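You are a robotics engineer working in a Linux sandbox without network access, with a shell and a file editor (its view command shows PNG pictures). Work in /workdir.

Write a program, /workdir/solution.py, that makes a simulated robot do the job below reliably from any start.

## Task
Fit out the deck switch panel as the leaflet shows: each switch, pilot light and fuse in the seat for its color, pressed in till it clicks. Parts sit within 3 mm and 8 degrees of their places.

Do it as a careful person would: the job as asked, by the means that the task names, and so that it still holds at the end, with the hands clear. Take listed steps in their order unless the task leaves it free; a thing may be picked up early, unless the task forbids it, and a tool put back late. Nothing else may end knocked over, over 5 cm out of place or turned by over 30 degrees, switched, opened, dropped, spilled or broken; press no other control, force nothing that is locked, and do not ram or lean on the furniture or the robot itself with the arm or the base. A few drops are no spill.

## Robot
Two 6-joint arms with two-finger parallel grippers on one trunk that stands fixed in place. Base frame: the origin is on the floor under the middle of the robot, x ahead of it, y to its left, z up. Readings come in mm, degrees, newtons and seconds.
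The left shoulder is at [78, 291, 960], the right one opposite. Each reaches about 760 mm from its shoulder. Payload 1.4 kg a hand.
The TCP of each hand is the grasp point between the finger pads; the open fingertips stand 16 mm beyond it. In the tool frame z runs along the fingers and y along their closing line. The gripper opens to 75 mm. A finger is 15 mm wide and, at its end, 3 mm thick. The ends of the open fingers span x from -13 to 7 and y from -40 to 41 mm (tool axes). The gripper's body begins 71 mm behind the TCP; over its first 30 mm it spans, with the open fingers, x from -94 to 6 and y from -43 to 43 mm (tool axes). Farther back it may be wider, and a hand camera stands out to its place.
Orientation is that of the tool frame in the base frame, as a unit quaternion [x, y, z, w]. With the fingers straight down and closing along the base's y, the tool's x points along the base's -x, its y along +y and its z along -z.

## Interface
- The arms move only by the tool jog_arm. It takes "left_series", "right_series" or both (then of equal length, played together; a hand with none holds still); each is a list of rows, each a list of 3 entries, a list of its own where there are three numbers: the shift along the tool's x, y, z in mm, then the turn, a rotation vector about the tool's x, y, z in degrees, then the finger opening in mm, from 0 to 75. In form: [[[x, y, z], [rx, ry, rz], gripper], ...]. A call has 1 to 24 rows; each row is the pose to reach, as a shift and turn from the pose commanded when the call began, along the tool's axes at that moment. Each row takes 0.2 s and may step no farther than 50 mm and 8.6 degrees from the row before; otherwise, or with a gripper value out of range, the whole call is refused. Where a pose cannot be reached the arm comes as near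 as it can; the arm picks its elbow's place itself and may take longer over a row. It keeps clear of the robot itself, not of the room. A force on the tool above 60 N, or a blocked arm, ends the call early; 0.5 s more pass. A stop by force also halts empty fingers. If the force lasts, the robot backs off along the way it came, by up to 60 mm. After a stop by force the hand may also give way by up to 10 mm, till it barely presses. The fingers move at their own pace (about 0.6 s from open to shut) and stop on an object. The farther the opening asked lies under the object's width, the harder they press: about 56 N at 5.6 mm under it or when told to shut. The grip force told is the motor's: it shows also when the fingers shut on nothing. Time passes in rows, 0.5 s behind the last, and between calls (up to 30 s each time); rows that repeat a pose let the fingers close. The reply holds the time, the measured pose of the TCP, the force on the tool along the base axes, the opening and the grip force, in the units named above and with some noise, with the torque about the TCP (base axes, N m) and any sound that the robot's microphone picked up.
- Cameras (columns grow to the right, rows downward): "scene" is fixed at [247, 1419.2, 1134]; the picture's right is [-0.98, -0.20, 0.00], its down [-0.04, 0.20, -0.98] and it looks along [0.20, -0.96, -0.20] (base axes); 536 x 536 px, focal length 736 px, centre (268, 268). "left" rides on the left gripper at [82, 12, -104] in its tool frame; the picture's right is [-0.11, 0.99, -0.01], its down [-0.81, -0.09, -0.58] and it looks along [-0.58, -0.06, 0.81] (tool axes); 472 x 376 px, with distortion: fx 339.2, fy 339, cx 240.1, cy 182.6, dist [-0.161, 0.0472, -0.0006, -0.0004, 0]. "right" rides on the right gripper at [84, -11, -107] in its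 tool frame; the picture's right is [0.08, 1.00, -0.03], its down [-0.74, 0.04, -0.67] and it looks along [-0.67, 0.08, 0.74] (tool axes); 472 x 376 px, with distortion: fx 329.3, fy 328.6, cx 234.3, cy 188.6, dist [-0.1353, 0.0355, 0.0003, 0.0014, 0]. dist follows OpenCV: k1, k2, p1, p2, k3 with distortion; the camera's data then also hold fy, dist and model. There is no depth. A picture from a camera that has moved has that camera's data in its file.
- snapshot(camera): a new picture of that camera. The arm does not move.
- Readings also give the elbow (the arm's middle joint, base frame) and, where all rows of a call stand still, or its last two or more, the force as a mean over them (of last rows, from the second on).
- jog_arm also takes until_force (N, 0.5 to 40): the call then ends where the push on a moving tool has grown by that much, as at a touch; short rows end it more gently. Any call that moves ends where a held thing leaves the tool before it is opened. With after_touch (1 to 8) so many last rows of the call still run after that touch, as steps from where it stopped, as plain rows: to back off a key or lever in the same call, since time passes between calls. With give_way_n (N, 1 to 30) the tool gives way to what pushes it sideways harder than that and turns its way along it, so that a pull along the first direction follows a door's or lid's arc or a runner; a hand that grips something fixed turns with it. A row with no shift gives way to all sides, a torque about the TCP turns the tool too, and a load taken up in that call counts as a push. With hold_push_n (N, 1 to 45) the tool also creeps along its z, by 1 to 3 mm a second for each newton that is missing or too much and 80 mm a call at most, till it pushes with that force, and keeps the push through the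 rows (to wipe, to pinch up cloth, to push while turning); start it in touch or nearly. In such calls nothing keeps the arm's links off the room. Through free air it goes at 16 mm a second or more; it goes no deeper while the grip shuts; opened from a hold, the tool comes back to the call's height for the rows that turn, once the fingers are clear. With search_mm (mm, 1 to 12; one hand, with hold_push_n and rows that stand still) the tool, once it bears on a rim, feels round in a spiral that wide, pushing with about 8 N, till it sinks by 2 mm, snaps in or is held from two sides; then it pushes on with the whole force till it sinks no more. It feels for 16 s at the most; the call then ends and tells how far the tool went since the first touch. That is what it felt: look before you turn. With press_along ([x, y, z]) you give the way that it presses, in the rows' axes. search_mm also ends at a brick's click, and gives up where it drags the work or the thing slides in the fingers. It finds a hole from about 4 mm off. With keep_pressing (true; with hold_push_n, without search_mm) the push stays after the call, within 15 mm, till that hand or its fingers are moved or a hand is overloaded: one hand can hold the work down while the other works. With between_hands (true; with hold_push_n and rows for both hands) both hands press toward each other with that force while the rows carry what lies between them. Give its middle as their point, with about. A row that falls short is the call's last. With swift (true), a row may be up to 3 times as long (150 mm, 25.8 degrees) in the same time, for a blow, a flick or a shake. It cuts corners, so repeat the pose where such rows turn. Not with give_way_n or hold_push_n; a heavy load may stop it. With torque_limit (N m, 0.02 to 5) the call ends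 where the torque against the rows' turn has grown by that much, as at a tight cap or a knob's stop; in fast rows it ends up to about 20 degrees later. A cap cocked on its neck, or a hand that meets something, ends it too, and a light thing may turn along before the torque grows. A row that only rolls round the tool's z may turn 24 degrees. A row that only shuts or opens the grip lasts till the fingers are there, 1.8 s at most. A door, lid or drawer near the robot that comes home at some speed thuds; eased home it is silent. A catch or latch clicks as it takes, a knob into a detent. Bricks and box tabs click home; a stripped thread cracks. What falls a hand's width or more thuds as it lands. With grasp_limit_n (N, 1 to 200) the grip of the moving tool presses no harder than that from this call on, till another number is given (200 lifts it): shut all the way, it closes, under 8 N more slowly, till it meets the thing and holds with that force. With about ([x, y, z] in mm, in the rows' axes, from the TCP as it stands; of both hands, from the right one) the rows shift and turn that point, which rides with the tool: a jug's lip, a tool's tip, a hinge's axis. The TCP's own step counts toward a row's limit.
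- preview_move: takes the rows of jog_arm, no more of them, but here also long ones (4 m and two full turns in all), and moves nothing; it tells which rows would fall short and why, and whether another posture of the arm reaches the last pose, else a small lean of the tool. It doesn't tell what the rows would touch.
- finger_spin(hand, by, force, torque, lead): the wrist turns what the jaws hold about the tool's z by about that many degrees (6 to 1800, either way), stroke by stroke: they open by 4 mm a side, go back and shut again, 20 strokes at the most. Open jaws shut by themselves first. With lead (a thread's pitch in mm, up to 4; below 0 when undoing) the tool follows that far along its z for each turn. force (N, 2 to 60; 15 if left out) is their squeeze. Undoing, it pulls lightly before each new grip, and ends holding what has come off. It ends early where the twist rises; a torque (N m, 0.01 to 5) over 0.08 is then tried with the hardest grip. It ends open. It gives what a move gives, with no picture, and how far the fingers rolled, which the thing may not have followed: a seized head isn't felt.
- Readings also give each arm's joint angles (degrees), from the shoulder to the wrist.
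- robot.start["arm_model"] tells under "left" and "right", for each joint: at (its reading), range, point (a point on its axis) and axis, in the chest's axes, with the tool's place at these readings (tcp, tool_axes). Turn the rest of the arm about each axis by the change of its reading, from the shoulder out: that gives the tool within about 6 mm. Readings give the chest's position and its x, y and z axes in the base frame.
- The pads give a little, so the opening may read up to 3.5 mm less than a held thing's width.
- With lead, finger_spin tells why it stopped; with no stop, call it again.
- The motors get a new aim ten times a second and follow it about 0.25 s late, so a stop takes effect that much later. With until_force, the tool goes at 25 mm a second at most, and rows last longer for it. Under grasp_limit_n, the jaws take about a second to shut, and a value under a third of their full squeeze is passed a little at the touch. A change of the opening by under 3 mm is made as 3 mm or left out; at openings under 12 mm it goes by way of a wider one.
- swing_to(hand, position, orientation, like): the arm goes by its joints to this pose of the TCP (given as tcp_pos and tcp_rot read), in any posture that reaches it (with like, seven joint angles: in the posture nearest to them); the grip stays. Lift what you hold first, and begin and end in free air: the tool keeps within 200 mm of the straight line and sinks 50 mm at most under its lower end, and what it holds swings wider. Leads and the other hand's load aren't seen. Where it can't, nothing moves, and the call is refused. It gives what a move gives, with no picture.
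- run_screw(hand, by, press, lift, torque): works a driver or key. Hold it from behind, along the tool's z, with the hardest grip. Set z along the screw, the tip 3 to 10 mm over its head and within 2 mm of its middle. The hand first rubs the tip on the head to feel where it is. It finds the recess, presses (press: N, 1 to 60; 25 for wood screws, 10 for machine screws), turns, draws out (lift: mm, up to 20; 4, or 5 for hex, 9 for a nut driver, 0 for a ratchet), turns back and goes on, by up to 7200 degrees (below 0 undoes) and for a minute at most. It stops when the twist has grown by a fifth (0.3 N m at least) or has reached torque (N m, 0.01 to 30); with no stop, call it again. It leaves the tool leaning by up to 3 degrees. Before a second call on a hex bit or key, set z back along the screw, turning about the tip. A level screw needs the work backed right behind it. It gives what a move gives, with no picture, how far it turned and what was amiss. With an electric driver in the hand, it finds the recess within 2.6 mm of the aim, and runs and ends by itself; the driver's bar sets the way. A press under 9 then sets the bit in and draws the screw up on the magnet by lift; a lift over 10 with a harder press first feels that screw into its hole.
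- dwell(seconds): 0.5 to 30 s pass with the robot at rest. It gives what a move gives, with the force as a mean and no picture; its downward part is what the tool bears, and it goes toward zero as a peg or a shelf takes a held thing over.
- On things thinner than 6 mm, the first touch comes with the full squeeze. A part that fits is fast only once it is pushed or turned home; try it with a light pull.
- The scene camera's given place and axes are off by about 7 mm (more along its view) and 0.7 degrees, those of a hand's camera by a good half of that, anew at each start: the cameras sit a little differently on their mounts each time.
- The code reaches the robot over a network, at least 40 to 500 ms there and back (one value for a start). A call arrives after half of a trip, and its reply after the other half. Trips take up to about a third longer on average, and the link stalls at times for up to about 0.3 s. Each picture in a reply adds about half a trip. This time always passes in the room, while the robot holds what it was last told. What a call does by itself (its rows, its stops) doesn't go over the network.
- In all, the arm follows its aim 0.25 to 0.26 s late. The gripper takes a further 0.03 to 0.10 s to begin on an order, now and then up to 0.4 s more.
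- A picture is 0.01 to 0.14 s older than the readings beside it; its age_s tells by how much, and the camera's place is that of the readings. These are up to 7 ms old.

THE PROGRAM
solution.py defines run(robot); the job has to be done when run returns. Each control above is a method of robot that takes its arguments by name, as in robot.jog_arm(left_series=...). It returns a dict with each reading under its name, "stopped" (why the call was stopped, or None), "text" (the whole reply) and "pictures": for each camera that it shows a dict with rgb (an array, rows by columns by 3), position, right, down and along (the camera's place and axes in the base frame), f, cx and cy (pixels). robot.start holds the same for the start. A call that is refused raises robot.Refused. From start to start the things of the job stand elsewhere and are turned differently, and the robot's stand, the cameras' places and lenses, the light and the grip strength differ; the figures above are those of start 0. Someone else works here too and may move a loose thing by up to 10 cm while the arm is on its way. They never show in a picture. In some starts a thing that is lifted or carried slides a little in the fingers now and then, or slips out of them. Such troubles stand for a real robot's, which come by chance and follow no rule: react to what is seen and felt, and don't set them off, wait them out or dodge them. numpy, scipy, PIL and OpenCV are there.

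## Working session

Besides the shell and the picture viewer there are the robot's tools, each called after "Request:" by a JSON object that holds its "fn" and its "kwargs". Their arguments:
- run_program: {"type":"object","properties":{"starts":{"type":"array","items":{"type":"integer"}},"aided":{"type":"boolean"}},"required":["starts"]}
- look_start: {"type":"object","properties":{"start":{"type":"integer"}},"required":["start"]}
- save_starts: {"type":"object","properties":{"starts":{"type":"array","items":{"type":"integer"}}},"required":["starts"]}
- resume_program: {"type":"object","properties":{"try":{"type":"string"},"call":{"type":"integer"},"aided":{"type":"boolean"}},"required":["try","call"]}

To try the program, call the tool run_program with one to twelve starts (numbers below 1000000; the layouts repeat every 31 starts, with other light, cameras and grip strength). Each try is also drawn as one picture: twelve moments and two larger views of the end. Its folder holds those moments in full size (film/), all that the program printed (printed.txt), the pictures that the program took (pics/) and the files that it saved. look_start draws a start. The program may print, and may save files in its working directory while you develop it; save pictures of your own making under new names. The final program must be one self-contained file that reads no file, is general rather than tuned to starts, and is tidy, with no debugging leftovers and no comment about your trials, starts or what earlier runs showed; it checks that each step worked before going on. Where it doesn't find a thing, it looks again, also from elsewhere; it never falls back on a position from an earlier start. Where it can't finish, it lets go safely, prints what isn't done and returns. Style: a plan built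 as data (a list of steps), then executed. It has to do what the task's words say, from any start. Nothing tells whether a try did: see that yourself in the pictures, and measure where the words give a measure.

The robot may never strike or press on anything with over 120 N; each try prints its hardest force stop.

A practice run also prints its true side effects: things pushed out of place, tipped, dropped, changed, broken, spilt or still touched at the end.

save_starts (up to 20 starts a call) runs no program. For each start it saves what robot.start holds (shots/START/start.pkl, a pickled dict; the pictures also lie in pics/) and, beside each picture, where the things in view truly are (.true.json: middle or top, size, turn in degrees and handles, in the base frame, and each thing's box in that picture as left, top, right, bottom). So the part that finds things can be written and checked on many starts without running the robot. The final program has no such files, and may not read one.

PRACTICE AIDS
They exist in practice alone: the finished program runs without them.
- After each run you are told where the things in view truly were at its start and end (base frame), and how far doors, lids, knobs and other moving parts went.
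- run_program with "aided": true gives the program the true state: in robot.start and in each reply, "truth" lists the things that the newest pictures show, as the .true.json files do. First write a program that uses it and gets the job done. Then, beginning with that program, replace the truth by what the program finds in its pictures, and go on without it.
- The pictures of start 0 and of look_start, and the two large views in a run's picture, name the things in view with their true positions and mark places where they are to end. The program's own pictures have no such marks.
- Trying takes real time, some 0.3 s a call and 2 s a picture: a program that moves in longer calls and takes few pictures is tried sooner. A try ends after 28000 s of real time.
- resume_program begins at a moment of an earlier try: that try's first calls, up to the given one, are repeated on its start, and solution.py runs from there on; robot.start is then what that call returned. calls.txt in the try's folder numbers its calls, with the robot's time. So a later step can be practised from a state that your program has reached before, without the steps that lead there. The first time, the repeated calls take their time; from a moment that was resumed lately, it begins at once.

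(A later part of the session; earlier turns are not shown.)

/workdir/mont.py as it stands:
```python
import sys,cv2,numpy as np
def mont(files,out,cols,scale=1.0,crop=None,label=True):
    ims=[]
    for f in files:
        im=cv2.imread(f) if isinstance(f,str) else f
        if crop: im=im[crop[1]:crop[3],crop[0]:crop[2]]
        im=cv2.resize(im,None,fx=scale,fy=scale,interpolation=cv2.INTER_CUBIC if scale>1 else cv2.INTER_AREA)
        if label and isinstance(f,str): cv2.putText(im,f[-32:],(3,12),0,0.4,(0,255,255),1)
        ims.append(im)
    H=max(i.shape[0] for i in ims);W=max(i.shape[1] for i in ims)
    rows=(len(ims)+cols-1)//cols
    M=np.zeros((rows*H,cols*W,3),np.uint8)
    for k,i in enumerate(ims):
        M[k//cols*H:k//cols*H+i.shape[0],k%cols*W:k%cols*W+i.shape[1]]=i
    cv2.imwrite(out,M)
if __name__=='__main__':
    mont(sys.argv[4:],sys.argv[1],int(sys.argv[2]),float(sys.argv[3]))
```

```bash
cd /workdir && wc -l runs/021*/trace.txt; head -100 runs/021*/trace.txt | cut -c1-220
```

```text
55 runs/021_start5/trace.txt
#5 search 6
#27    unsettled
#29    unsettled
#31    unsettled
#46    unsettled
#48    unsettled
#50    unsettled
#56 search 6
#64    unsettled
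#66    unsettled
#68    unsettled
#71    unsettled
#73    unsettled
#75    unsettled
#84    unsettled
#86    unsettled
#88    unsettled
#108 panel [548.4  56.9 782.3   0.    1. ] 38 chi [2.6 3.8 6.7]
#124   found switch black [329.5 311.4 757.5] 147 0.96 [('sb', 0.95), ('sb', 0.96), ('sb', 0.95)]
#124   found switch black [348.9 149.5 757.2] 170 0.95 [('sb', 0.95), ('sb', 0.95)]
#124   found switch red [590.6 469.4 756.7] 153 0.94 [('sr', 0.82), ('sr', 0.92), ('sr', 0.88), ('sr', 0.94)]
#124   found switch red [579.6 390.8 755.2] 23 0.92 [('sr', 0.91), ('sr', 0.92), ('sr', 0.54), ('sr', 0.86), ('sr', 0.84)]
#124   found switch white [602.2 307.2 756.7] -4 0.9 [('sw', 0.9), ('sw', 0.85), ('sw', 0.7), ('sw', 0.75), ('sw', 0.9)]
#124   found switch white [492.2 364.4 757.2] 156 0.86 [('sw', 0.72), ('sw', 0.78), ('sw', 0.79), ('sw', 0.86), ('sw', 0.82), ('sw', 0.65)]
#129    unsettled
#131    unsettled
#133    unsettled
#138    unsettled
#140    unsettled
#142    unsettled
#151   found light red [ 457.4 -387.8  756.5] 0 0.93 [('lr', 0.63), ('lr', 0.81), ('lr', 0.93), ('lr', 0.88)]
#151   found fuse red [ 610.1 -298.   757. ] 30 0.85 [('fr', 0.85), ('fr', 0.83), ('fr', 0.82), ('fr', 0.82), ('lr', 0.58)]
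#151   found light red [ 502.7 -361.1  756.5] 0 0.85 [('lr', 0.59), ('lr', 0.79), ('lr', 0.85), ('lr', 0.81), ('lr', 0.72)]
#151   found fuse orange [ 528.6 -263.2  756.7] 29 0.83 [('fo', 0.51), ('fo', 0.83), ('fo', 0.78), ('fo', 0.77)]
#151   found fuse green [ 564.5 -324.9  757. ] 30 0.81 [('fg', 0.78), ('fg', 0.81), ('fg', 0.75)]
#151   found fuse yellow [ 573.7 -236.9  756.9] 31 0.81 [('ly', 0.61), ('ly', 0.61), ('fy', 0.81), ('fy', 0.81)]
#151   found fuse yellow [ 491.  -201.7  756.9] 31 0.78 [('fy', 0.55), ('fy', 0.54), ('fy', 0.78), ('ly', 0.51)]
#151   found light green [ 431.1 -236.9  756.6] 1 0.77 [('lg', 0.77), ('lg', 0.66), ('lg', 0.72)]
#151   found light yellow [ 466.4 -298.7  757. ] 0 0.77 [('ly', 0.75), ('ly', 0.77), ('ly', 0.73), ('ly', 0.52)]
#151   found light green [ 420.2 -326.   756.7] 0 0.76 [('lg', 0.6), ('lg', 0.76), ('lg', 0.72)]
#151   found light yellow [ 383.6 -263.5  757.1] 0 0.73 [('ly', 0.67), ('ly', 0.73), ('ly', 0.59)]
#151 !! CRASH Traceback (most recent call last):
  File "solution.py", line 1469, in run
    try: _run(Logged(robot))
         ~~~~^^^^^^^^^^^^^^^
  File "solution.py", line 1445, in run
    job.carry_out(step)
    ~~~~~~~~~~~~~^^^^^^
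  File "solution.py", line 1433, in carry_out
    self.advance(step)
    ~~~~~~~~~~~~^^^^^^
  File "solution.py", line 1425, in advance
    raise Setback("no such part is in sight and reach")
<run_path>.Setback: no such part is in sight and reach
```

```bash
cd /workdir && ls && wc -l src/* && cat build.py && cat exp/devtail.py && cat dev.py
```

```text
__pycache__
build.py
cal.pkl
camu.py
dev.py
exp
kin.py
layouts.pkl
mont.py
old
parts.pkl
pics
pics.py
plot.py
runs
sg.pkl
sg2.pkl
shots
solution.py
src
start0
t10.py
t11.py
t12.py
t13.py
t14.py
t15.py
t16.py
t17.py
t18.py
t19.py
t20.py
t21.py
t22.py
t23.py
t24.py
t25.py
t26.py
t27.py
t28.py
t29.py
t4.py
t5.py
t6.py
t7.py
t8.py
t9.py
v
  146 src/a_base.py
  233 src/b_vision.py
   57 src/c_shapes.py
  155 src/d_calib.py
  168 src/e_arm.py
  180 src/f_parts.py
  134 src/h_bench.py
  297 src/i_cell.py
   75 src/z_main.py
 1445 total
import glob,sys
exp=sys.argv[1] if len(sys.argv)>1 else None
final=exp=='final'
files=sorted(glob.glob('/workdir/src/[a-z]_*.py'))
if exp and not final: files.append(exp)
if not final: files.append('/workdir/exp/devtail.py')
text=''.join(open(f).read() for f in files)
if final: text=''.join(l for l in text.splitlines(True) if '# DEV' not in l)
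open('/workdir/solution.py','w').write(text.rstrip('\n')+'\n')
compile(text,'solution.py','exec')
print(len(text.splitlines()),'lines')


import pickle,time,traceback
np.set_printoptions(precision=1,suppress=True,linewidth=200,legacy='1.25')
LOG=[];TR=open('trace.txt','w')
def trace(*a): print('#%d'%(len(LOG)-1),*a,file=TR,flush=True)
def short(g): return ' '.join('%.1f'%x for x in g[:3])+' | '+' '.join('%.1f'%x for x in g[3:]/DEG)
def save_state(panel,arms): pickle.dump((panel,{a.hand:(a.model.values,a.aim,a.cast) for a in arms},None),open('state.pkl','wb'))
class Logged:
    def __init__(s,robot):
        s.r=robot;s.start=robot.start;s.Refused=robot.Refused;LOG.append(('start',{},robot.start))
    def __getattr__(s,name):
        def f(**k):
            try: r=getattr(s.r,name)(**k)
            except s.Refused as e: trace('!! REFUSED',name,e);raise
            LOG.append((name,k,r))
            ex=[l for l in r['text'].split('\n') if not l.startswith(('t:','left_','right_','chest','stops so far','stopped in','heard: snap')) and 'allow a turn' not in l] if name!='snapshot' else []
            if ex or r.get('stopped'): trace('!!',name,r.get('stopped'),ex)
            return r
        return f
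_run=run
def run(robot):
    t=time.time()
    try: _run(Logged(robot))
    except Exception as e: trace('!! CRASH',traceback.format_exc());print('CRASH',repr(e))
    finally:
        pickle.dump(LOG,open('log.pkl','wb'));print('real %.0f s cpu %.0f'%(time.time()-t,time.process_time()))
import glob,pickle,sys,time,json
for _f in sorted(glob.glob('/workdir/src/[a-z]_*.py')): exec(compile(open(_f).read(),_f,'exec'))
from mont import mont
np.set_printoptions(precision=2,suppress=True,linewidth=200)
LAY=pickle.load(open('/workdir/layouts.pkl','rb'))
class _R:
    def __init__(s,r): s.start=r
    def snapshot(s,camera): return s.start
import copy
def shots(run,log='log.pkl'):
    L=pickle.load(open(glob.glob(f'/workdir/runs/{run}*/{log}')[0],'rb'));out=[];A={h:Arm(_R(L[0][2]),h) for h in SIDE}
    for i,(n,k,r) in enumerate(L):
        for h in SIDE:
            if h+'_series' in k or k.get('hand')==h: A[h].note(r)
        if n=='snapshot' and k['camera']!='scene':
            a=copy.copy(A[k['camera']]);a.robot=_R(r);a.i=i;out.append(a)
    return out
def see(a,model=None,margin=2.,cast=1.):
    if model is not None: a.model=model if isinstance(model,HandModel) else HandModel(a.hand,model)
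    a.cast=cast;return a.look(margin)
def draw(v,fits,k=2,box=None):
    im=cv2.resize(v.rgb[...,::-1].clip(0,255).astype(np.uint8),None,fx=k,fy=k,interpolation=cv2.INTER_CUBIC)
    for f in fits:
        if not hasattr(f,'debug'): continue
        rows,found,good,miss=f.debug
        for p,g in zip(v.project(moved(f.pose,rows[:,:3])),good):
            cv2.circle(im,tuple((((p+.5)*k-.5)*16).astype(int)),14,(0,255,0) if g else (255,0,255),-1,cv2.LINE_AA,4)
    if box is not None:
        c=np.array(box[:2])*k;im=cv2.getRectSubPix(im,(int(box[2]*k),int(box[3]*k)),(float(int(c[0])),float(int(c[1]))))
    return im[::-1,::-1].copy()
def trace(*a): print(*a)
def short(g): return " ".join("%.1f"%x for x in g[:3])+" | "+" ".join("%.1f"%x for x in g[3:]/DEG)
def cmdtrace(run,log='log.pkl',aim=None):
    L=pickle.load(open(f'/workdir/runs/{run}/{log}','rb'));aim=dict(aim or {});out=[]
    for i,(n,k,r) in enumerate(L):
        if n=='swing_to':
            T=shift(*k['position']);T[:3,:3]=Rotation.from_quat(k['orientation']).as_matrix();aim[k['hand']]=T
        if n=='jog_arm':
            h='left' if 'left_series' in k else 'right';row=k[h+'_series'][-1];aim[h]=aim[h]@motion(np.r_[row[0],np.radians(row[1])])
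            T=shift(*r[h+'_tcp_pos']);T[:3,:3]=Rotation.from_quat(r[h+'_tcp_rot']).as_matrix()
            out.append((i,h,len(k[h+'_series']),joint_angles(h,aim[h])[0],joint_angles(h,T)[0],T,r))
    return out
```

```bash
cd /workdir && cat src/a_base.py src/b_vision.py
```

```text
import itertools
from dataclasses import dataclass, replace
from functools import cached_property

import cv2
import numpy as np
from scipy.spatial import ConvexHull
from scipy.spatial.transform import Rotation

# ---------------------------------------------------------------------------
# Rigid motions, as 4 x 4 matrices in mm
# ---------------------------------------------------------------------------

DEG = np.pi / 180
UP = np.array([0.0, 0.0, 1.0])


def shift(x=0.0, y=0.0, z=0.0):
    pose = np.eye(4)
    pose[:3, 3] = x, y, z
    return pose


def turn(axis, angle):
    """A turn about the x (0), y (1) or z (2) axis."""
    i, j = (axis + 1) % 3, (axis + 2) % 3
    pose = np.eye(4)
    pose[i, i] = pose[j, j] = np.cos(angle)
    pose[j, i] = np.sin(angle)
    pose[i, j] = -pose[j, i]
    return pose


def motion(vector):
    """The pose for six numbers: a shift and a rotation vector."""
    pose = shift(*vector[:3])
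    pose[:3, :3] = cv2.Rodrigues(np.array(vector[3:6], float))[0]
    return pose


def motion_vector(pose):
    return np.r_[pose[:3, 3], Rotation.from_matrix(pose[:3, :3]).as_rotvec()]


def gap(start, end, point=(0.0, 0.0, 0.0)):
    """The shift of a point that rides with a pose, and the turn, from `start` to `end`, in the room's axes."""
    return np.r_[moved(end, point) - moved(start, point), motion_vector(end @ inverse(start))[3:]]


def between(start, end, share):
    """The pose that lies `share` of the way along the straight line from `start` to `end`."""
    return start @ motion(share * motion_vector(inverse(start) @ end))


def sized(scale):
    return np.diag([scale, scale, scale, 1.0])


def inverse(pose):
    return np.linalg.inv(pose)


def moved(pose, points):
    return np.asarray(points, float) @ pose[:3, :3].T + pose[:3, 3]


def upright(x, y, z, yaw):
    return shift(x, y, z) @ turn(2, yaw)


def yaw_of(pose):
    """The heading of a pose, taken from its y axis."""
    return np.arctan2(-pose[0, 1], pose[1, 1])


def unit(vectors):
    return vectors / np.maximum(np.linalg.norm(vectors, axis=-1, keepdims=True), 1e-9)


# ---------------------------------------------------------------------------
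# The arms' kinematics
# ---------------------------------------------------------------------------

SIDE = {"left": 1, "right": -1}
JOINT_RANGE = DEG * np.array([[-148, 173], [-88, 118], [2, 175], [-88, 88], [2, 178], [-118, 118]])
UPPER_ARM, FOREARM, WRIST = 264.0, (-60.0, 0.0, 245.0), 74.0
HAND = (44.0, 0.0, 166.4)
LINK_WEIGHTS = ((1, 12.2, (0, 0, 132)), (2, 8.4, (-54, 0, 121)), (3, 4.5, (0, 0, 60)), (4, 9.5, (0, 0, 66)))
USUAL_POSTURE = DEG * np.array([0, 40, 90, 45, 90, 0])


def arm_foot(hand):
    return np.array([60.0, 300.0 * SIDE[hand], 960.0])


def joint_frames(hand, q):
    """The frames of the six joints and of the TCP."""
    sense = -SIDE[hand]
    links = [shift(*arm_foot(hand)) @ turn(2, sense * q[0]),
             shift(20) @ turn(1, q[1]),
             shift(z=UPPER_ARM) @ turn(1, q[2]),
             shift(*FOREARM) @ turn(1, q[3]),
             shift(z=WRIST) @ turn(0, sense * (q[4] - np.pi / 2)),
             turn(2, sense * q[5]),
             shift(*HAND)]
    return list(itertools.accumulate(links, np.matmul))


def tool_pose(hand, q):
    return joint_frames(hand, q)[-1]


def jacobian(hand, q):
    """The TCP's shift (mm) and turn in the base frame for a radian of each joint."""
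    frames = joint_frames(hand, q)
    sense = -SIDE[hand]
    axes = np.array([sign * frame[:3, axis] for frame, axis, sign
                     in zip(frames, (2, 1, 1, 1, 0, 2), (sense, 1, 1, 1, sense, sense))])
    levers = frames[-1][:3, 3] - np.array([frame[:3, 3] for frame in frames[:6]])
    return np.vstack([np.cross(axes, levers).T, axes.T])


def joint_angles(hand, pose):
    """The elbow-up joint angles for a pose, and how many mm the arm could still stretch."""
    sense = -SIDE[hand]
    wrist = moved(pose, -np.array(HAND)) - arm_foot(hand)
    heading = np.arctan2(wrist[1], wrist[0])
    axes = turn(2, -heading) @ pose
    pitch = np.arctan2(axes[0, 2], axes[2, 2]) % (2 * np.pi)
    out = np.hypot(wrist[0], wrist[1]) - 20 - WRIST * np.sin(pitch)
    high = wrist[2] - WRIST * np.cos(pitch)
    span, forearm = np.hypot(out, high), np.linalg.norm(FOREARM)
    bend = np.arccos(np.clip((span**2 - UPPER_ARM**2 - forearm**2) / (2 * UPPER_ARM * forearm), -1, 1))
    shoulder = np.arctan2(out, high) - np.arctan2(forearm * np.sin(bend), UPPER_ARM + forearm * np.cos(bend))
    elbow = bend + np.arctan2(-FOREARM[0], FOREARM[2])
    q = np.array([sense * heading, shoulder, elbow, pitch - shoulder - elbow,
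                  np.pi / 2 - sense * np.arcsin(np.clip(axes[1, 2], -1, 1)),
                  sense * np.arctan2(axes[1, 0], axes[1, 1])])
    return q, UPPER_ARM + forearm - span


def pointing(yaw, lean):
    """Fingers down, leaning by `lean` toward the heading `yaw` and closing level, across it."""
    return turn(2, yaw) @ turn(1, np.pi - lean)


# ---------------------------------------------------------------------------
# Pictures, and fitting the edges of a known shape to them
# ---------------------------------------------------------------------------

# hue, how far it may stray, and the least saturation
PAINTS = {"red": (1, 20, 0.5), "orange": (25, 15, 0.6), "yellow": (47, 17, 0.6),
          "green": (132, 50, 0.25), "blue": (220, 35, 0.28)}


def hue_gap(first, second):
    return np.abs((first - second + 180) % 360 - 180)


def hue_of(rgb):
    return cv2.cvtColor(np.float32([[rgb]]), cv2.COLOR_RGB2HSV)[0, 0, 0]


class View:
    """One picture with its lens. Points are given in the camera's own frame."""

    def __init__(self, picture, cast=1.0):
        self.rgb = np.float32(picture["rgb"] / cast)
        self.light = 255 * (self.rgb / 255) ** 2.2
        self.gray = self.light.mean(axis=2)
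        self.soft = cv2.GaussianBlur(np.log(self.rgb.mean(axis=2) + 20), (0, 0), 1.0)
        self.lens = np.r_[picture["f"], picture.get("fy", picture["f"]), picture["cx"], picture["cy"],
                          picture.get("dist", np.zeros(5))]
        self.pose = shift(*picture["position"])
        axes = np.array([picture["right"], picture["down"], picture["along"]]).T
        self.pose[:3, :3] = Rotation.from_matrix(axes).as_matrix()
        self.hand_solids = []
        self.masks = {}

    def project(self, points, lens=None):
        lens = self.lens if lens is None else lens
        depth = np.maximum(points[..., 2], 1e-3)
        x, y = np.clip(points[..., 0] / depth, -9, 9), np.clip(points[..., 1] / depth, -9, 9)
        r2 = np.minimum(x * x + y * y, 2.0)
        k1, k2, p1, p2, k3 = lens[4:]
        bulge = 1 + r2 * (k1 + r2 * (k2 + r2 * k3))
        u = x * bulge + 2 * p1 * x * y + p2 * (r2 + 2 * x * x)
        v = y * bulge + 2 * p2 * x * y + p1 * (r2 + 2 * y * y)
        return np.stack([u, v], -1) * lens[:2] + lens[2:4]

    def rays(self, pixels):
        bent = (np.array(pixels, float).reshape(-1, 1, 2) - self.lens[2:4]) / self.lens[:2]
        flat = cv2.undistortPoints(bent, np.eye(3), self.lens[4:])
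        return np.c_[flat.reshape(-1, 2), np.ones(len(flat))]

    def shows(self, points, solids=(), border=4):
        """Which points are in the picture, and hidden neither by the hand nor by `solids`."""
        pixels = self.project(points)
        size = np.array(self.gray.shape[::-1])
        seen = (points[..., 2] > 10) & ((pixels > border) & (pixels < size - 1 - border)).all(axis=-1)
        for solid, pose, margin in [*self.hand_solids, *solids]:
            seen[seen] = ~solid.hides(pose, points[seen], margin)
        return seen

    def cover(self, solid, pose, corner, size):
        """The pixels that a body covers, in a window of the picture."""
        points = moved(pose, solid.corners)
        image = np.zeros(size[::-1], np.uint8)
        hull = cv2.convexHull(np.int32(16 * (self.project(points) - corner)))
        return cv2.fillConvexPoly(image, hull, 1, shift=4)

    @cached_property
    def clear(self):
        """The pixels that the hand leaves free."""
        rows, columns = self.gray.shape
        grid = np.stack(np.meshgrid(np.arange(1.5, columns, 4), np.arange(1.5, rows, 4)), axis=-1)
        free = self.shows(400 * self.rays(grid), border=0).reshape(grid.shape[:2])
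        return np.float32(cv2.resize(np.float32(free), (columns, rows)) > 0.5)

    @cached_property
    def hsv(self):
        return cv2.split(cv2.cvtColor(cv2.GaussianBlur(self.rgb, (0, 0), 0.8), cv2.COLOR_RGB2HSV))

    def mask(self, colour):
        if colour not in self.masks:
            hue, saturation, value = self.hsv
            if colour == "black":
                mask = (value < 0.62 * np.percentile(value[self.clear > 0], 70)) & (saturation * value < 30)
            else:
                middle, stray, least = PAINTS[colour]
                mask = (hue_gap(hue, middle) < stray) & (saturation > least) & (saturation * value > 22)
            brush = cv2.getStructuringElement(cv2.MORPH_ELLIPSE, (5, 5) if colour == "black" else (15, 15))
            self.masks[colour] = self.clear * cv2.morphologyEx(np.uint8(mask), cv2.MORPH_CLOSE, brush)
        return self.masks[colour]


def sample(image, pixels):
    pixels = np.asarray(pixels, np.float32)
    return cv2.remap(image, pixels[..., 0], pixels[..., 1], cv2.INTER_CUBIC,
                     borderMode=cv2.BORDER_REPLICATE)


def edge_points(start, end, outward, spacing, trim=0.0):
    """Points along a straight edge: rows of place, direction and outward direction."""
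    start, end = np.asarray(start, float), np.asarray(end, float)
    length = np.linalg.norm(end - start)
    count = max(1, int(round((length - 2 * trim) / spacing)))
    along = (trim + (np.arange(count) + 0.5) / count * (length - 2 * trim)) / length
    return np.c_[start + along[:, None] * (end - start),
                 np.tile(np.r_[(end - start) / length, outward], (count, 1))]


class Solid:
    """A convex body, given by its corners."""

    def __init__(self, corners):
        self.corners = np.array(corners, float)
        self.hull = ConvexHull(self.corners)
        self.planes = np.unique(self.hull.equations.round(6), axis=0)
        self.middle = self.corners.mean(axis=0)
        self.edges = []
        for face, neighbours in enumerate(self.hull.neighbors):
            for corner, other in enumerate(neighbours):
                first, second = self.hull.equations[[face, other]]
                if other > face and first[:3] @ second[:3] < 0.999:
                    ends = self.corners[np.delete(self.hull.simplices[face], corner)]
                    self.edges.append((ends, first, second))

    def hides(self, pose, points, margin=0.0):
        """Which points lie behind this body, seen from the origin of their frame."""
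        back = inverse(pose)
        near = self.planes @ back[:, 3] - margin
        far = moved(back, points) @ self.planes[:, :3].T + self.planes[:, 3] - margin
        cut = near / np.where(np.abs(near - far) < 1e-9, 1e-9, near - far)
        enter = np.where(far < near, cut, 0.0).max(axis=1)
        leave = np.where(far >= near, cut, 1.0).min(axis=1)
        return enter < np.minimum(leave, 1.0)

    def outline(self, eye, spacing=1.5, creases=False):
        """Points on the silhouette as seen from `eye`, and on the sharp edges within it."""
        eye = np.r_[eye, 1.0]
        rows = [np.zeros((0, 9))]
        for ends, first, second in self.edges:
            facing = int(first @ eye > 0) + int(second @ eye > 0)
            if facing == 1 or (creases and facing == 2 and first[:3] @ second[:3] < 0.5):
                rows.append(edge_points(*ends, unit(ends.mean(axis=0) - self.middle), spacing))
        return np.vstack(rows)


def block(length, width, low, high):
    return Solid(list(itertools.product((-length / 2, length / 2), (-width / 2, width / 2), (low, high))))


def lathed(*rings):
    """A round body through rings of (diameter, height)."""
    angles = np.arange(28) * 2 * np.pi / 28
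    return Solid([(d / 2 * np.cos(a), d / 2 * np.sin(a), z) for d, z in rings for a in angles])


def find_edges(image, pixels, normals, reach):
    """The offset along each normal to the best edge, and its strength.

    In a one-channel image the edge must get brighter along the normal."""
    steps = np.arange(-reach - 1.5, reach + 1.6, 0.5)
    sideways = normals[:, None, ::-1] * [1, -1]
    line = pixels[:, None] + steps[:, None] * normals[:, None]
    profile = sum(sample(image, line + side * sideways) for side in (-1, 0, 1)) / 3
    slope = (profile[:, 4:] + profile[:, 3:-1] - profile[:, 1:-3] - profile[:, :-4]) / 3
    if slope.ndim == 3:
        slope = np.linalg.norm(slope / np.sqrt(profile.mean(axis=1, keepdims=True).clip(0) + 2), axis=2)
    before, here, after = slope[:, :-2], slope[:, 1:-1], slope[:, 2:]
    offsets = steps[3:-3]
    peaks = np.where((here >= before) & (here > after), np.maximum(here, 0), 0)
    best = np.argmax(peaks * (1 - 0.5 * (offsets / reach) ** 2), axis=1)
    pick = np.arange(len(best)), best
    curve = np.minimum(before[pick] - 2 * here[pick] + after[pick], -1e-6)
    return offsets[best] + 0.25 * np.clip((before[pick] - after[pick]) / curve, -1, 1), peaks[pick]


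@dataclass
class Fit:
    values: np.ndarray
    pose: np.ndarray
    seen: int = 0
    points: np.ndarray = None
    pixels: np.ndarray = None
    normals: np.ndarray = None
    doubt: np.ndarray = None

    @property
    def matched(self):
        return 0 if self.points is None else len(self.points)

    @property
    def share(self):
        return self.matched / max(self.seen, 1)


def fit_edges(view, place, spread, stages, solids=(), start=None):
    """Fit a shape's pose in the camera frame, `place(values)`, to the picture.

    `spread` tells how far each value is expected to be from zero. A stage is
    (outline, image, reach in pixels, least strength of an edge)."""
    spread = np.asarray(spread, float)
    values = np.zeros(len(spread)) if start is None else np.array(start, float)
    prior = np.diag(spread**-2.0)
    fit = Fit(values, place(values))
    for outline, image, reach, least in stages:
        pose = place(values)
        rows = outline(inverse(pose)[:3, 3])
        rows = rows[view.shows(moved(pose, rows[:, :3]), solids)]
        if len(rows) < 8:
            return Fit(values, pose)
        points = rows[:, :3]
        pixels = view.project(moved(pose, points))
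        normals = unit(view.project(moved(pose, points + 0.1 * rows[:, 3:6])) - pixels)[:, ::-1] * [1, -1]
        outward = view.project(moved(pose, points + 0.1 * rows[:, 6:9])) - pixels
        normals *= np.where((normals * outward).sum(axis=1) < 0, -1, 1)[:, None]
        offsets, strength = find_edges(image, pixels, normals, reach)
        found = pixels + offsets[:, None] * normals

        def misses(trial):
            return ((found - view.project(moved(place(trial), points))) * normals).sum(axis=1)

        miss = misses(values)
        slopes = np.stack([(miss - misses(values + step)) / step.sum()
                           for step in np.diag(spread * 1e-3)], axis=1)
        for width in (reach, reach / 2, reach / 3, reach / 4):
            weights = np.clip(strength / least - 1, 0, 1) / (1 + (miss / width) ** 2) ** 2
            information = slopes.T @ (slopes * weights[:, None])
            values = values + np.linalg.solve(information + prior, slopes.T @ (weights * miss) - prior @ values)
            miss = misses(values)
        good = (strength > least) & (np.abs(miss) < 1.0)
        fit = Fit(values, place(values), len(rows), points[good], found[good], normals[good],
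                  inverse(information + prior))
        fit.debug = rows, found, good, miss  # DEV
    return fit
```

```bash
cd /workdir && cat src/c_shapes.py src/d_calib.py src/e_arm.py
```

```text
# ---------------------------------------------------------------------------
# Shapes. Panel and parts are given at scale 1; their common scale is measured.
# ---------------------------------------------------------------------------

FINGER_TIP = Solid([(5, 0, 16), (5, 1.3, 16), (-6, 0, 16), (-6, 1.3, 16),
                    (5.5, 0, -8), (5.5, 7, -8), (-25, 0, -8), (-25, 7, -8)])
FINGER_ROOT = Solid([(5.5, 0, -8), (5.5, 7, -8), (-25, 0, -8), (-25, 7, -8),
                     (6, 0, -58), (6, 26, -58), (-88, 0, -58), (-88, 26, -58), (-80, 0, -44)])
PALM = Solid(list(itertools.product((-96, 8), (-64, 64), (-56, -95))))
CAMERA = block(30, 30, -28, 2)
MIRROR = np.diag([1.0, -1.0, 1.0, 1.0])

PITCH = 47.0
COLUMNS = PITCH * (2.5 - np.arange(6))
ROW = {"fuse": 39.87, "light": 0.0, "switch": -46.13}
PANEL_FRONT, PANEL_BACK, PANEL_HALF, PANEL_HEIGHT = -85.0, 73.0, 154.0, 45.0
SWITCH_HOLE, LIGHT_HOLE, CHAMFER = (33.2, 21.3), 10.8, 0.9
HOLDER = block(14.2, 36.1, 0.0, 4.9)


def hand_solids(tool, opening, margin):
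    """The gripper's bodies, for a tool pose in a camera's frame."""
    fingers = [tool @ shift(y=opening / 2), tool @ MIRROR @ shift(y=opening / 2)]
    return ([(FINGER_TIP, finger, margin) for finger in fingers]
            + [(FINGER_ROOT, finger, margin + 0.5) for finger in fingers] + [(PALM, tool, margin)])


def rim(rows, eye):
    """Where the dark of a chamfered hole ends: at the chamfer's foot, or at its lip if that hides it."""
    foot, lip = rows[:, :3] - CHAMFER * UP, rows[:, :3] + CHAMFER * rows[:, 6:9]
    hidden = ((eye - lip) * (UP - rows[:, 6:9])).sum(axis=1) < 0
    return np.c_[np.where(hidden[:, None], lip, foot), rows[:, 3:]]


def seat_outline(kind, eye):
    """The edge of an empty seat's dark patch."""
    if kind == "fuse":
        return HOLDER.outline(eye, 3.0)
    if kind == "light":
        angles = np.arange(16) * np.pi / 8
        out = np.c_[np.cos(angles), np.sin(angles), 0 * angles]
        return rim(np.c_[out * LIGHT_HOLE / 2, np.cross(UP, out), out], eye)
    half = np.r_[SWITCH_HOLE, 0] / 2
    sides = [(np.array(out), np.cross(UP, out)) for out in ((1, 0, 0), (-1, 0, 0), (0, 1, 0), (0, -1, 0))]
    return rim(np.vstack([edge_points((out - along) * half, (out + along) * half, out, 3.0, 1.0)
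                          for out, along in sides]), eye)


def panel_outline(eye, filled=()):
    rows = [np.zeros((0, 9))]
    for kind, column in itertools.product(ROW, range(6)):
        if (kind, column) not in filled:
            middle = np.array([ROW[kind], COLUMNS[column], 0.0])
            rows.append(seat_outline(kind, eye - middle) + np.r_[middle, np.zeros(6)])
    return np.vstack(rows)


# ---------------------------------------------------------------------------
# Finding the panel, and learning from it where the hands truly are
# ---------------------------------------------------------------------------

def level_plan(view, image, xs, ys, height):
    """The image laid out on a level plane, and where that plane is in sight."""
    grid = np.stack(np.broadcast_arrays(xs[:, None], ys[None, :], height), axis=-1)
    points = moved(inverse(view.pose), grid)
    return sample(image, view.project(points)), view.shows(points)


def panel_pattern(yaw, scale, cell):
    """The empty panel from above: positive on its face, negative on its seats."""
    x, y = np.meshgrid(np.arange(-100, 101, cell), np.arange(-172, 173, cell), indexing="ij")
    x, y = (x * np.cos(yaw) + y * np.sin(yaw)) / scale, (y * np.cos(yaw) - x * np.sin(yaw)) / scale
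    across = np.abs(y[..., None] - COLUMNS).min(axis=-1)
    dark = (((np.abs(x - ROW["switch"]) < SWITCH_HOLE[0] / 2) & (across < SWITCH_HOLE[1] / 2))
            | (np.hypot(x, across) < LIGHT_HOLE / 2) | ((np.abs(x - ROW["fuse"] - 2) < 9) & (across < 18)))
    face = (x > PANEL_FRONT) & (x < PANEL_BACK) & (np.abs(y) < PANEL_HALF) & ~dark
    return (face / face.sum() - dark / dark.sum()).astype(np.float32)


def fit_panel(view, panel, reaches, spread=(25, 25, 20, 0.08, 0.08, 0.08), filled=(), solids=()):
    """Fit the panel's empty seats, starting from `panel`, its scaled pose in the room."""
    start = inverse(view.pose) @ panel

    def outline(eye):
        return panel_outline(eye, filled)

    stages = [(outline, view.soft, reach, 0.03) if reach > 3 else (outline, view.gray, reach, 1.5)
              for reach in reaches]
    return fit_edges(view, lambda values: start @ motion(values), spread, stages, solids)


def search_panel(view, height):
    """The best fit of the panel anywhere in the picture, and how many of its columns it rests on."""
    cell = 4.0
    xs, ys = np.arange(300, 820, cell), np.arange(-400, 560, cell)
    plan, seen = level_plan(view, view.soft, xs, ys, height)
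    plan = np.where(seen, plan - cv2.morphologyEx(plan * seen, cv2.MORPH_CLOSE, np.ones((9, 9))), 0)
    guesses = []
    for yaw, scale in itertools.product(DEG * np.arange(-28, 29, 4), (0.85, 0.92, 1.0, 1.08, 1.17)):
        match = cv2.filter2D(plan.astype(np.float32), -1, panel_pattern(yaw, scale, cell),
                             borderType=cv2.BORDER_CONSTANT)
        i, j = np.unravel_index(match.argmax(), match.shape)
        guesses.append((match[i, j], upright(xs[i], ys[j], height, yaw) @ sized(scale)))
    guesses.sort(key=lambda guess: -guess[0])

    def merit(fit):
        return fit.matched - 0.5 * fit.seen

    best = max((fit_panel(view, pose, (14, 10, 6, 4, 2)) for _, pose in guesses[:4]), key=merit)
    best = max((fit_panel(view, view.pose @ best.pose @ shift(y=PITCH * step), (4, 2, 2))
                for step in range(-3, 4)), key=merit)
    if best.matched < 80 or best.share < 0.7:
        return None, 0
    columns = np.abs(best.points[:, 1:2] - COLUMNS).argmin(axis=1)
    return best, int((np.bincount(columns, minlength=6) >= 12).sum())


def panel_tint(view, fit):
    """The colour of the panel's face between the pilot light seats, at a mean of 1."""
    points = moved(fit.pose, list(itertools.product(range(-20, 21, 4), COLUMNS[1:] + PITCH / 2, [0])))
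    colour = np.median(sample(view.rgb, view.project(points[view.shows(points)])[None])[0], axis=0)
    return colour / colour.mean()


def joint_loads(hand, q, play=0.0):
    """Where the first joint stands in its play (-1 to 1), and the arm's weight on the others in N m."""
    frames = joint_frames(hand, q)
    axes = jacobian(hand, q)[3:].T
    loads = np.zeros(6)
    for link, weight, centre in LINK_WEIGHTS:
        for joint in range(1, link + 1):
            lever = moved(frames[link], centre) - frames[joint][:3, 3]
            loads[joint] += weight * (axes[joint, 1] * lever[0] - axes[joint, 0] * lever[1]) / 1000
    return np.r_[play, loads[1:]]


class HandModel:
    """What the readings leave out: joint offsets, play, sag, and the errors of the camera's data."""

    USUAL = np.r_[np.zeros(6), DEG * np.array([0.13, 0.055, 0.055, 0.25, 0.45]), np.zeros(15), -0.9 * DEG]
    SPREAD = np.r_[DEG * np.array([0.4, 0.5, 0.6, 2.5, 2, 2.5, 0.05, 0.02, 0.02, 0.12, 0.2]),
                   [3.5] * 3, [0.4 * DEG] * 3, 3, 3, 2, 2, 0.004, [3.0] * 3, 0.25 * DEG, 0.4 * DEG]

    def __init__(self, hand, values=USUAL):
        self.hand, self.values = hand, values
        self.offsets, self.give = values[:6], np.r_[values[6:11], 0]
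        self.mount = motion(values[11:17])
        self.lens = np.r_[values[17:22], np.zeros(4)]
        read, true = (tool_pose(hand, USUAL_POSTURE + offsets)[:3, 3] for offsets in (0, self.offsets))
        self.foot = shift(*read) @ motion(np.r_[values[22:], 0]) @ shift(*-true)

    def correction(self, q, loads):
        """The motion that takes the hand from where it is read to where it is."""
        true = self.foot @ tool_pose(self.hand, q + self.offsets + self.give * loads)
        return true @ inverse(tool_pose(self.hand, q))

    def readings_at(self, pose):
        """What the joints read when the tool truly has this pose."""
        q = joint_angles(self.hand, inverse(self.foot) @ pose)[0]
        return q - self.offsets - self.give * joint_loads(self.hand, q - self.offsets)


class Sighting:
    """What one picture of the panel tells about the camera's pose and lens."""

    def __init__(self, hand, view, fit):
        self.hand, self.q, self.read_pose = hand, view.q, view.read_pose
        self.loads = view.loads
        self.lens = (view.lens - view.read_lens)[:5]
        scale = np.linalg.norm(fit.pose[:3, 0])
        self.pose = sized(1 / scale) @ fit.pose

        def misses(change):
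            points = moved(self.pose @ motion(change), fit.points)
            pixels = view.project(points, view.lens + np.r_[change[6:], np.zeros(4)])
            return ((fit.pixels - pixels) * fit.normals).sum(axis=1) / 0.5

        miss = misses(np.zeros(11))
        basis, slopes = np.linalg.qr(np.stack([(miss - misses(step)) * 1e5 for step in np.eye(11) * 1e-5], axis=1))
        play = slopes[:, :6] * ([0.4] * 3 + [0.1 * DEG] * 3)
        whiten = inverse(np.linalg.cholesky(np.eye(11) + play @ play.T))
        self.slopes, self.wanted = whiten @ slopes, whiten @ basis.T @ miss

    def misfit(self, model, panel):
        camera = model.correction(self.q, self.loads) @ self.read_pose @ model.mount
        expected = sized(1 / panel[4]) @ inverse(camera) @ upright(*panel[:4]) @ sized(panel[4])
        change = np.r_[motion_vector(inverse(self.pose) @ expected), model.lens[:5] - self.lens]
        return self.slopes @ change - self.wanted


def calibrate(sightings, models, panel, rounds=2):
    """The hand models and the panel (x, y, z, yaw, scale) that best explain the sightings."""
    size = len(HandModel.SPREAD)
    places = {hand: np.r_[0:5, 5 + size * n:5 + size * (n + 1)] for n, hand in enumerate(models)}
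    values = np.concatenate([panel] + [model.values for model in models.values()])
    spread = np.r_[200, 200, 30, 1, 0.08, np.tile(HandModel.SPREAD, len(models))]
    centre = np.r_[panel[:4], 1.0, np.tile(HandModel.USUAL, len(models))]
    for round_number in range(rounds):
        information, pull = np.eye(len(values)), (centre - values) / spread
        for hand, place in places.items():
            trials = values[place] + np.vstack([np.zeros(len(place)), np.diag(spread[place] * 1e-4)])
            trials = [(HandModel(hand, trial[5:]), trial[:5]) for trial in trials]
            for sighting in (s for s in sightings if s.hand == hand):
                misfits = np.array([sighting.misfit(*trial) for trial in trials])
                slopes = (misfits[1:] - misfits[0]) * 1e4
                weight = 1 / (1 + (misfits[0] ** 2).sum() / 100) if round_number > 1 else 1.0
                information[np.ix_(place, place)] += weight * slopes @ slopes.T
                pull[place] -= weight * slopes @ misfits[0]
        values = values + spread * np.linalg.solve(information, pull)
    return {hand: HandModel(hand, values[place][5:]) for hand, place in places.items()}, values[:5]


# ---------------------------------------------------------------------------
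# Moving an arm whose joints are soft and have friction
# ---------------------------------------------------------------------------

STIFFNESS = np.array([80e3, 80e3, 80e3, 10e3, 10e3, 10e3])
FRICTION_LAG = DEG * np.array([0.27, 0.85, 0.6, 0.55, 0.5, 0.42])
LAG_SCATTER = DEG * np.array([0.07, 0.17, 0.2, 0.22, 0.15, 0.15])
DROOP = DEG * np.array([0.0, 0.15, 0.05, 0.05, 0.0, 0.0])
JOINT_SETS = [np.array(chosen) for chosen in itertools.product((True, False), repeat=6)][:-1]
LEAST_ELBOW = 26 * DEG


class Setback(Exception):
    """A step did not work out."""


class Arm:
    def __init__(self, robot, hand):
        self.robot, self.hand = robot, hand
        self.model = HandModel(hand)
        self.grip, self.cast, self.play, self.q = 75.0, 1.0, 0.0, None
        self.clicked = self.adrift = False
        self.note(robot.start)
        self.aim = self.read_tool
        self.camera = inverse(self.read_tool) @ View(robot.start["pictures"][hand]).pose
        self.rest = shift(280, 400 * SIDE[hand], 950) @ pointing(0, 0)

    def note(self, reply):
        """Take in the readings of a reply."""
        told = shift(*reply[self.hand + "_tcp_pos"])
        told[:3, :3] = Rotation.from_quat(reply[self.hand + "_tcp_rot"]).as_matrix()
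        q = DEG * np.delete(reply[self.hand + "_joint angles"], 2)
        trust = np.r_[[1 / 0.1] * 3, [1 / (0.06 * DEG)] * 3]
        slopes = np.vstack([trust[:, None] * jacobian(self.hand, q), np.eye(6) / (0.035 * DEG)])
        miss = np.r_[trust * gap(tool_pose(self.hand, q), told), np.zeros(6)]
        q = q + np.linalg.lstsq(slopes, miss, rcond=None)[0]
        if self.q is not None:
            self.play = np.clip(self.play - (q[0] - self.q[0]) / max(self.model.give[0], 0.02 * DEG), -1, 1)
        self.q, self.loads = q, joint_loads(self.hand, q, self.play)
        self.read_tool = tool_pose(self.hand, self.q)
        self.opening = reply[self.hand + "_gripper_width"]
        self.force = np.array(reply[self.hand + "_contact_force"])
        sounds = reply.get("text", "").partition("heard:")[2].partition("\n")[0]
        self.clicked = self.clicked or "snap" in sounds or "click" in sounds

    @property
    def tool(self):
        return self.model.correction(self.q, self.loads) @ self.read_tool

    @property
    def command(self):
        return joint_angles(self.hand, self.aim)[0]

    def spare(self, pose):
        """How many mm farther than this pose the arm reaches well; below zero if it doesn't get there."""
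        q, stretch = joint_angles(self.hand, pose)
        if stretch < 6 or (q < JOINT_RANGE[:, 0] + 8 * DEG).any() or (q > JOINT_RANGE[:, 1] - 8 * DEG).any():
            return -1.0
        read = tool_pose(self.hand, self.model.readings_at(pose))
        return min(stretch - 6, joint_angles(self.hand, read)[1] - 9)

    def skin(self, opening):
        """Points on the edges of the hand and its camera, in the tool's frame."""
        bodies = hand_solids(np.eye(4), opening, 0) + [(CAMERA, self.camera @ self.model.mount, 0)]
        return np.vstack([moved(pose, np.linspace(*ends, int(np.linalg.norm(ends[0] - ends[1]) / 8) + 2))
                          for solid, pose, _ in bodies for ends, _, _ in solid.edges])

    def jog(self, path):
        """Command a series of joint angles."""
        for first in range(0, len(path), 24):
            poses = [tool_pose(self.hand, q) for q in path[first:first + 24]]
            steps = [motion_vector(inverse(self.aim) @ pose) for pose in poses]
            rows = [[step[:3].tolist(), (step[3:] / DEG).tolist(), float(self.grip)] for step in steps]
            reply = self.robot.jog_arm(**{self.hand + "_series": rows})
            self.note(reply)
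            if reply["stopped"]:
                self.aim, self.adrift = self.read_tool, True
                raise Setback(reply["stopped"])
            self.aim = poses[-1]

    def swing(self, q):
        """Go by the joints to a posture. This also makes the commanded pose known again after a stop."""
        aim = tool_pose(self.hand, q)
        reply = self.robot.swing_to(hand=self.hand, position=aim[:3, 3].tolist(),
                                    orientation=Rotation.from_matrix(aim[:3, :3]).as_quat().tolist())
        self.note(reply)
        self.adrift = bool(reply["stopped"])
        self.aim = self.read_tool if self.adrift else aim

    def ramp(self, goal, step):
        """Commands that lead from the present one to `goal` by at most `step` degrees a row."""
        count = int(np.abs(goal - self.command).max() / (step * DEG)) + 1
        return list(np.linspace(self.command, goal, count + 1)[1:])

        self.grip = opening
        self.jog([self.command] * 6)

    def lead(self, change):
        """How far the command must run ahead of joints that are to move by `change`."""
        sense = np.clip(change / LAG_SCATTER, -1, 1)
        play = self.model.give[0] * (sense[0] + abs(sense[0]) * self.play)
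        return FRICTION_LAG * sense + np.r_[play, np.zeros(5)] - DROOP

    def move(self, pose, pace=25.0):
        """Go to a pose along a straight line, by at most `pace` mm a row."""
        start = self.tool
        way = gap(start, pose)
        count = int(max(np.linalg.norm(way[:3]), 250 * np.linalg.norm(way[3:])) / pace * np.pi / 2) + 2
        shares = (1 - np.cos(np.linspace(0, np.pi, count + 1))) / 2
        path = np.array([self.model.readings_at(between(start, pose, share)) for share in shares])
        path[:, 0] += self.q[0] - path[0, 0]
        path += np.maximum(LEAST_ELBOW - path[:, 2:3], 0) * [0, -0.5, 1, -0.5, 0, 0]
        trend = path - path[np.maximum(np.arange(count + 1) - max(4, count // 3), 0)]
        trend[:4] = trend[min(4, count)]
        commands = [q + self.lead(change) for q, change in zip(path, trend)]
        self.jog(self.ramp(commands[0], 2.0) + commands[1:] + commands[-1:] * 2)

    def home_in(self, pose, point, slack, tries=10):
        """Nudge the fewest joints till `point` of the tool is where `pose` puts it.

        `slack` is what may remain: mm sideways, mm in height, and degrees."""
        weights = 1 / np.r_[slack[0], slack[0], slack[1], [slack[2] * DEG] * 3]
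        urge = np.zeros(6)
        for _ in range(tries):
            miss = weights * gap(self.tool, pose, point)
            self.tries = _  # DEV
            if miss @ miss < 1:
                return
            slopes = jacobian(self.hand, self.q)
            slopes[:3] += np.cross(slopes[3:].T, self.tool[:3, :3] @ point).T
            slopes *= weights[:, None]

            def outcome(chosen):
                change = np.zeros(6)
                change[chosen] = np.linalg.lstsq(slopes[:, chosen], miss, rcond=None)[0]
                scatter = ((slopes * LAG_SCATTER)[:, chosen] ** 2).sum()
                return ((miss - slopes @ change) ** 2).sum() + 0.2 * scatter, change

            change = min(map(outcome, JOINT_SETS), key=lambda result: result[0])[1]
            before, sense = self.q, np.sign(change)
            goal = before + change + self.lead(sense) + sense * urge * LAG_SCATTER
            self.jog(self.ramp(goal - sense * np.minimum(np.abs(change), 2 * LAG_SCATTER), 3.0) + [goal])
            urge = np.where((self.q - before) * change < 0.3 * change**2, urge + 0.7, 0)

    def push(self, pose, point, force):
        """Bear straight down with `force` newtons on `point` of the tool, which is held up at `pose`."""
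        q = self.model.readings_at(pose)
        torques = jacobian(self.hand, q).T @ (-force * np.r_[UP, np.cross(pose[:3, :3] @ point, UP)])
        goal = np.r_[self.q[0], q[1:]] + torques * (1 / STIFFNESS + self.model.give / 1000)
        self.jog(self.ramp(goal, 1.5) + [goal] * 3)

    def look(self, margin=2.0):
        """A picture from the hand's camera at rest, with its pose and lens set right by the hand's model."""
        for _ in range(3):
            view = View(self.robot.snapshot(camera=self.hand)["pictures"][self.hand], self.cast)
            if np.linalg.norm(gap(self.read_tool @ self.camera, view.pose)[:3]) < 0.6:
                break
            trace("   unsettled")  # DEV
            self.note(self.robot.dwell(seconds=0.6))
        view.q, view.loads, view.read_pose, view.read_lens = self.q, self.loads, view.pose, view.lens
        view.tool = self.tool
        view.pose = self.model.correction(self.q, self.loads) @ view.read_pose @ self.model.mount
        view.lens = view.read_lens + self.model.lens
        view.hand_solids = hand_solids(inverse(view.pose) @ view.tool, self.opening, margin)
        return view
```

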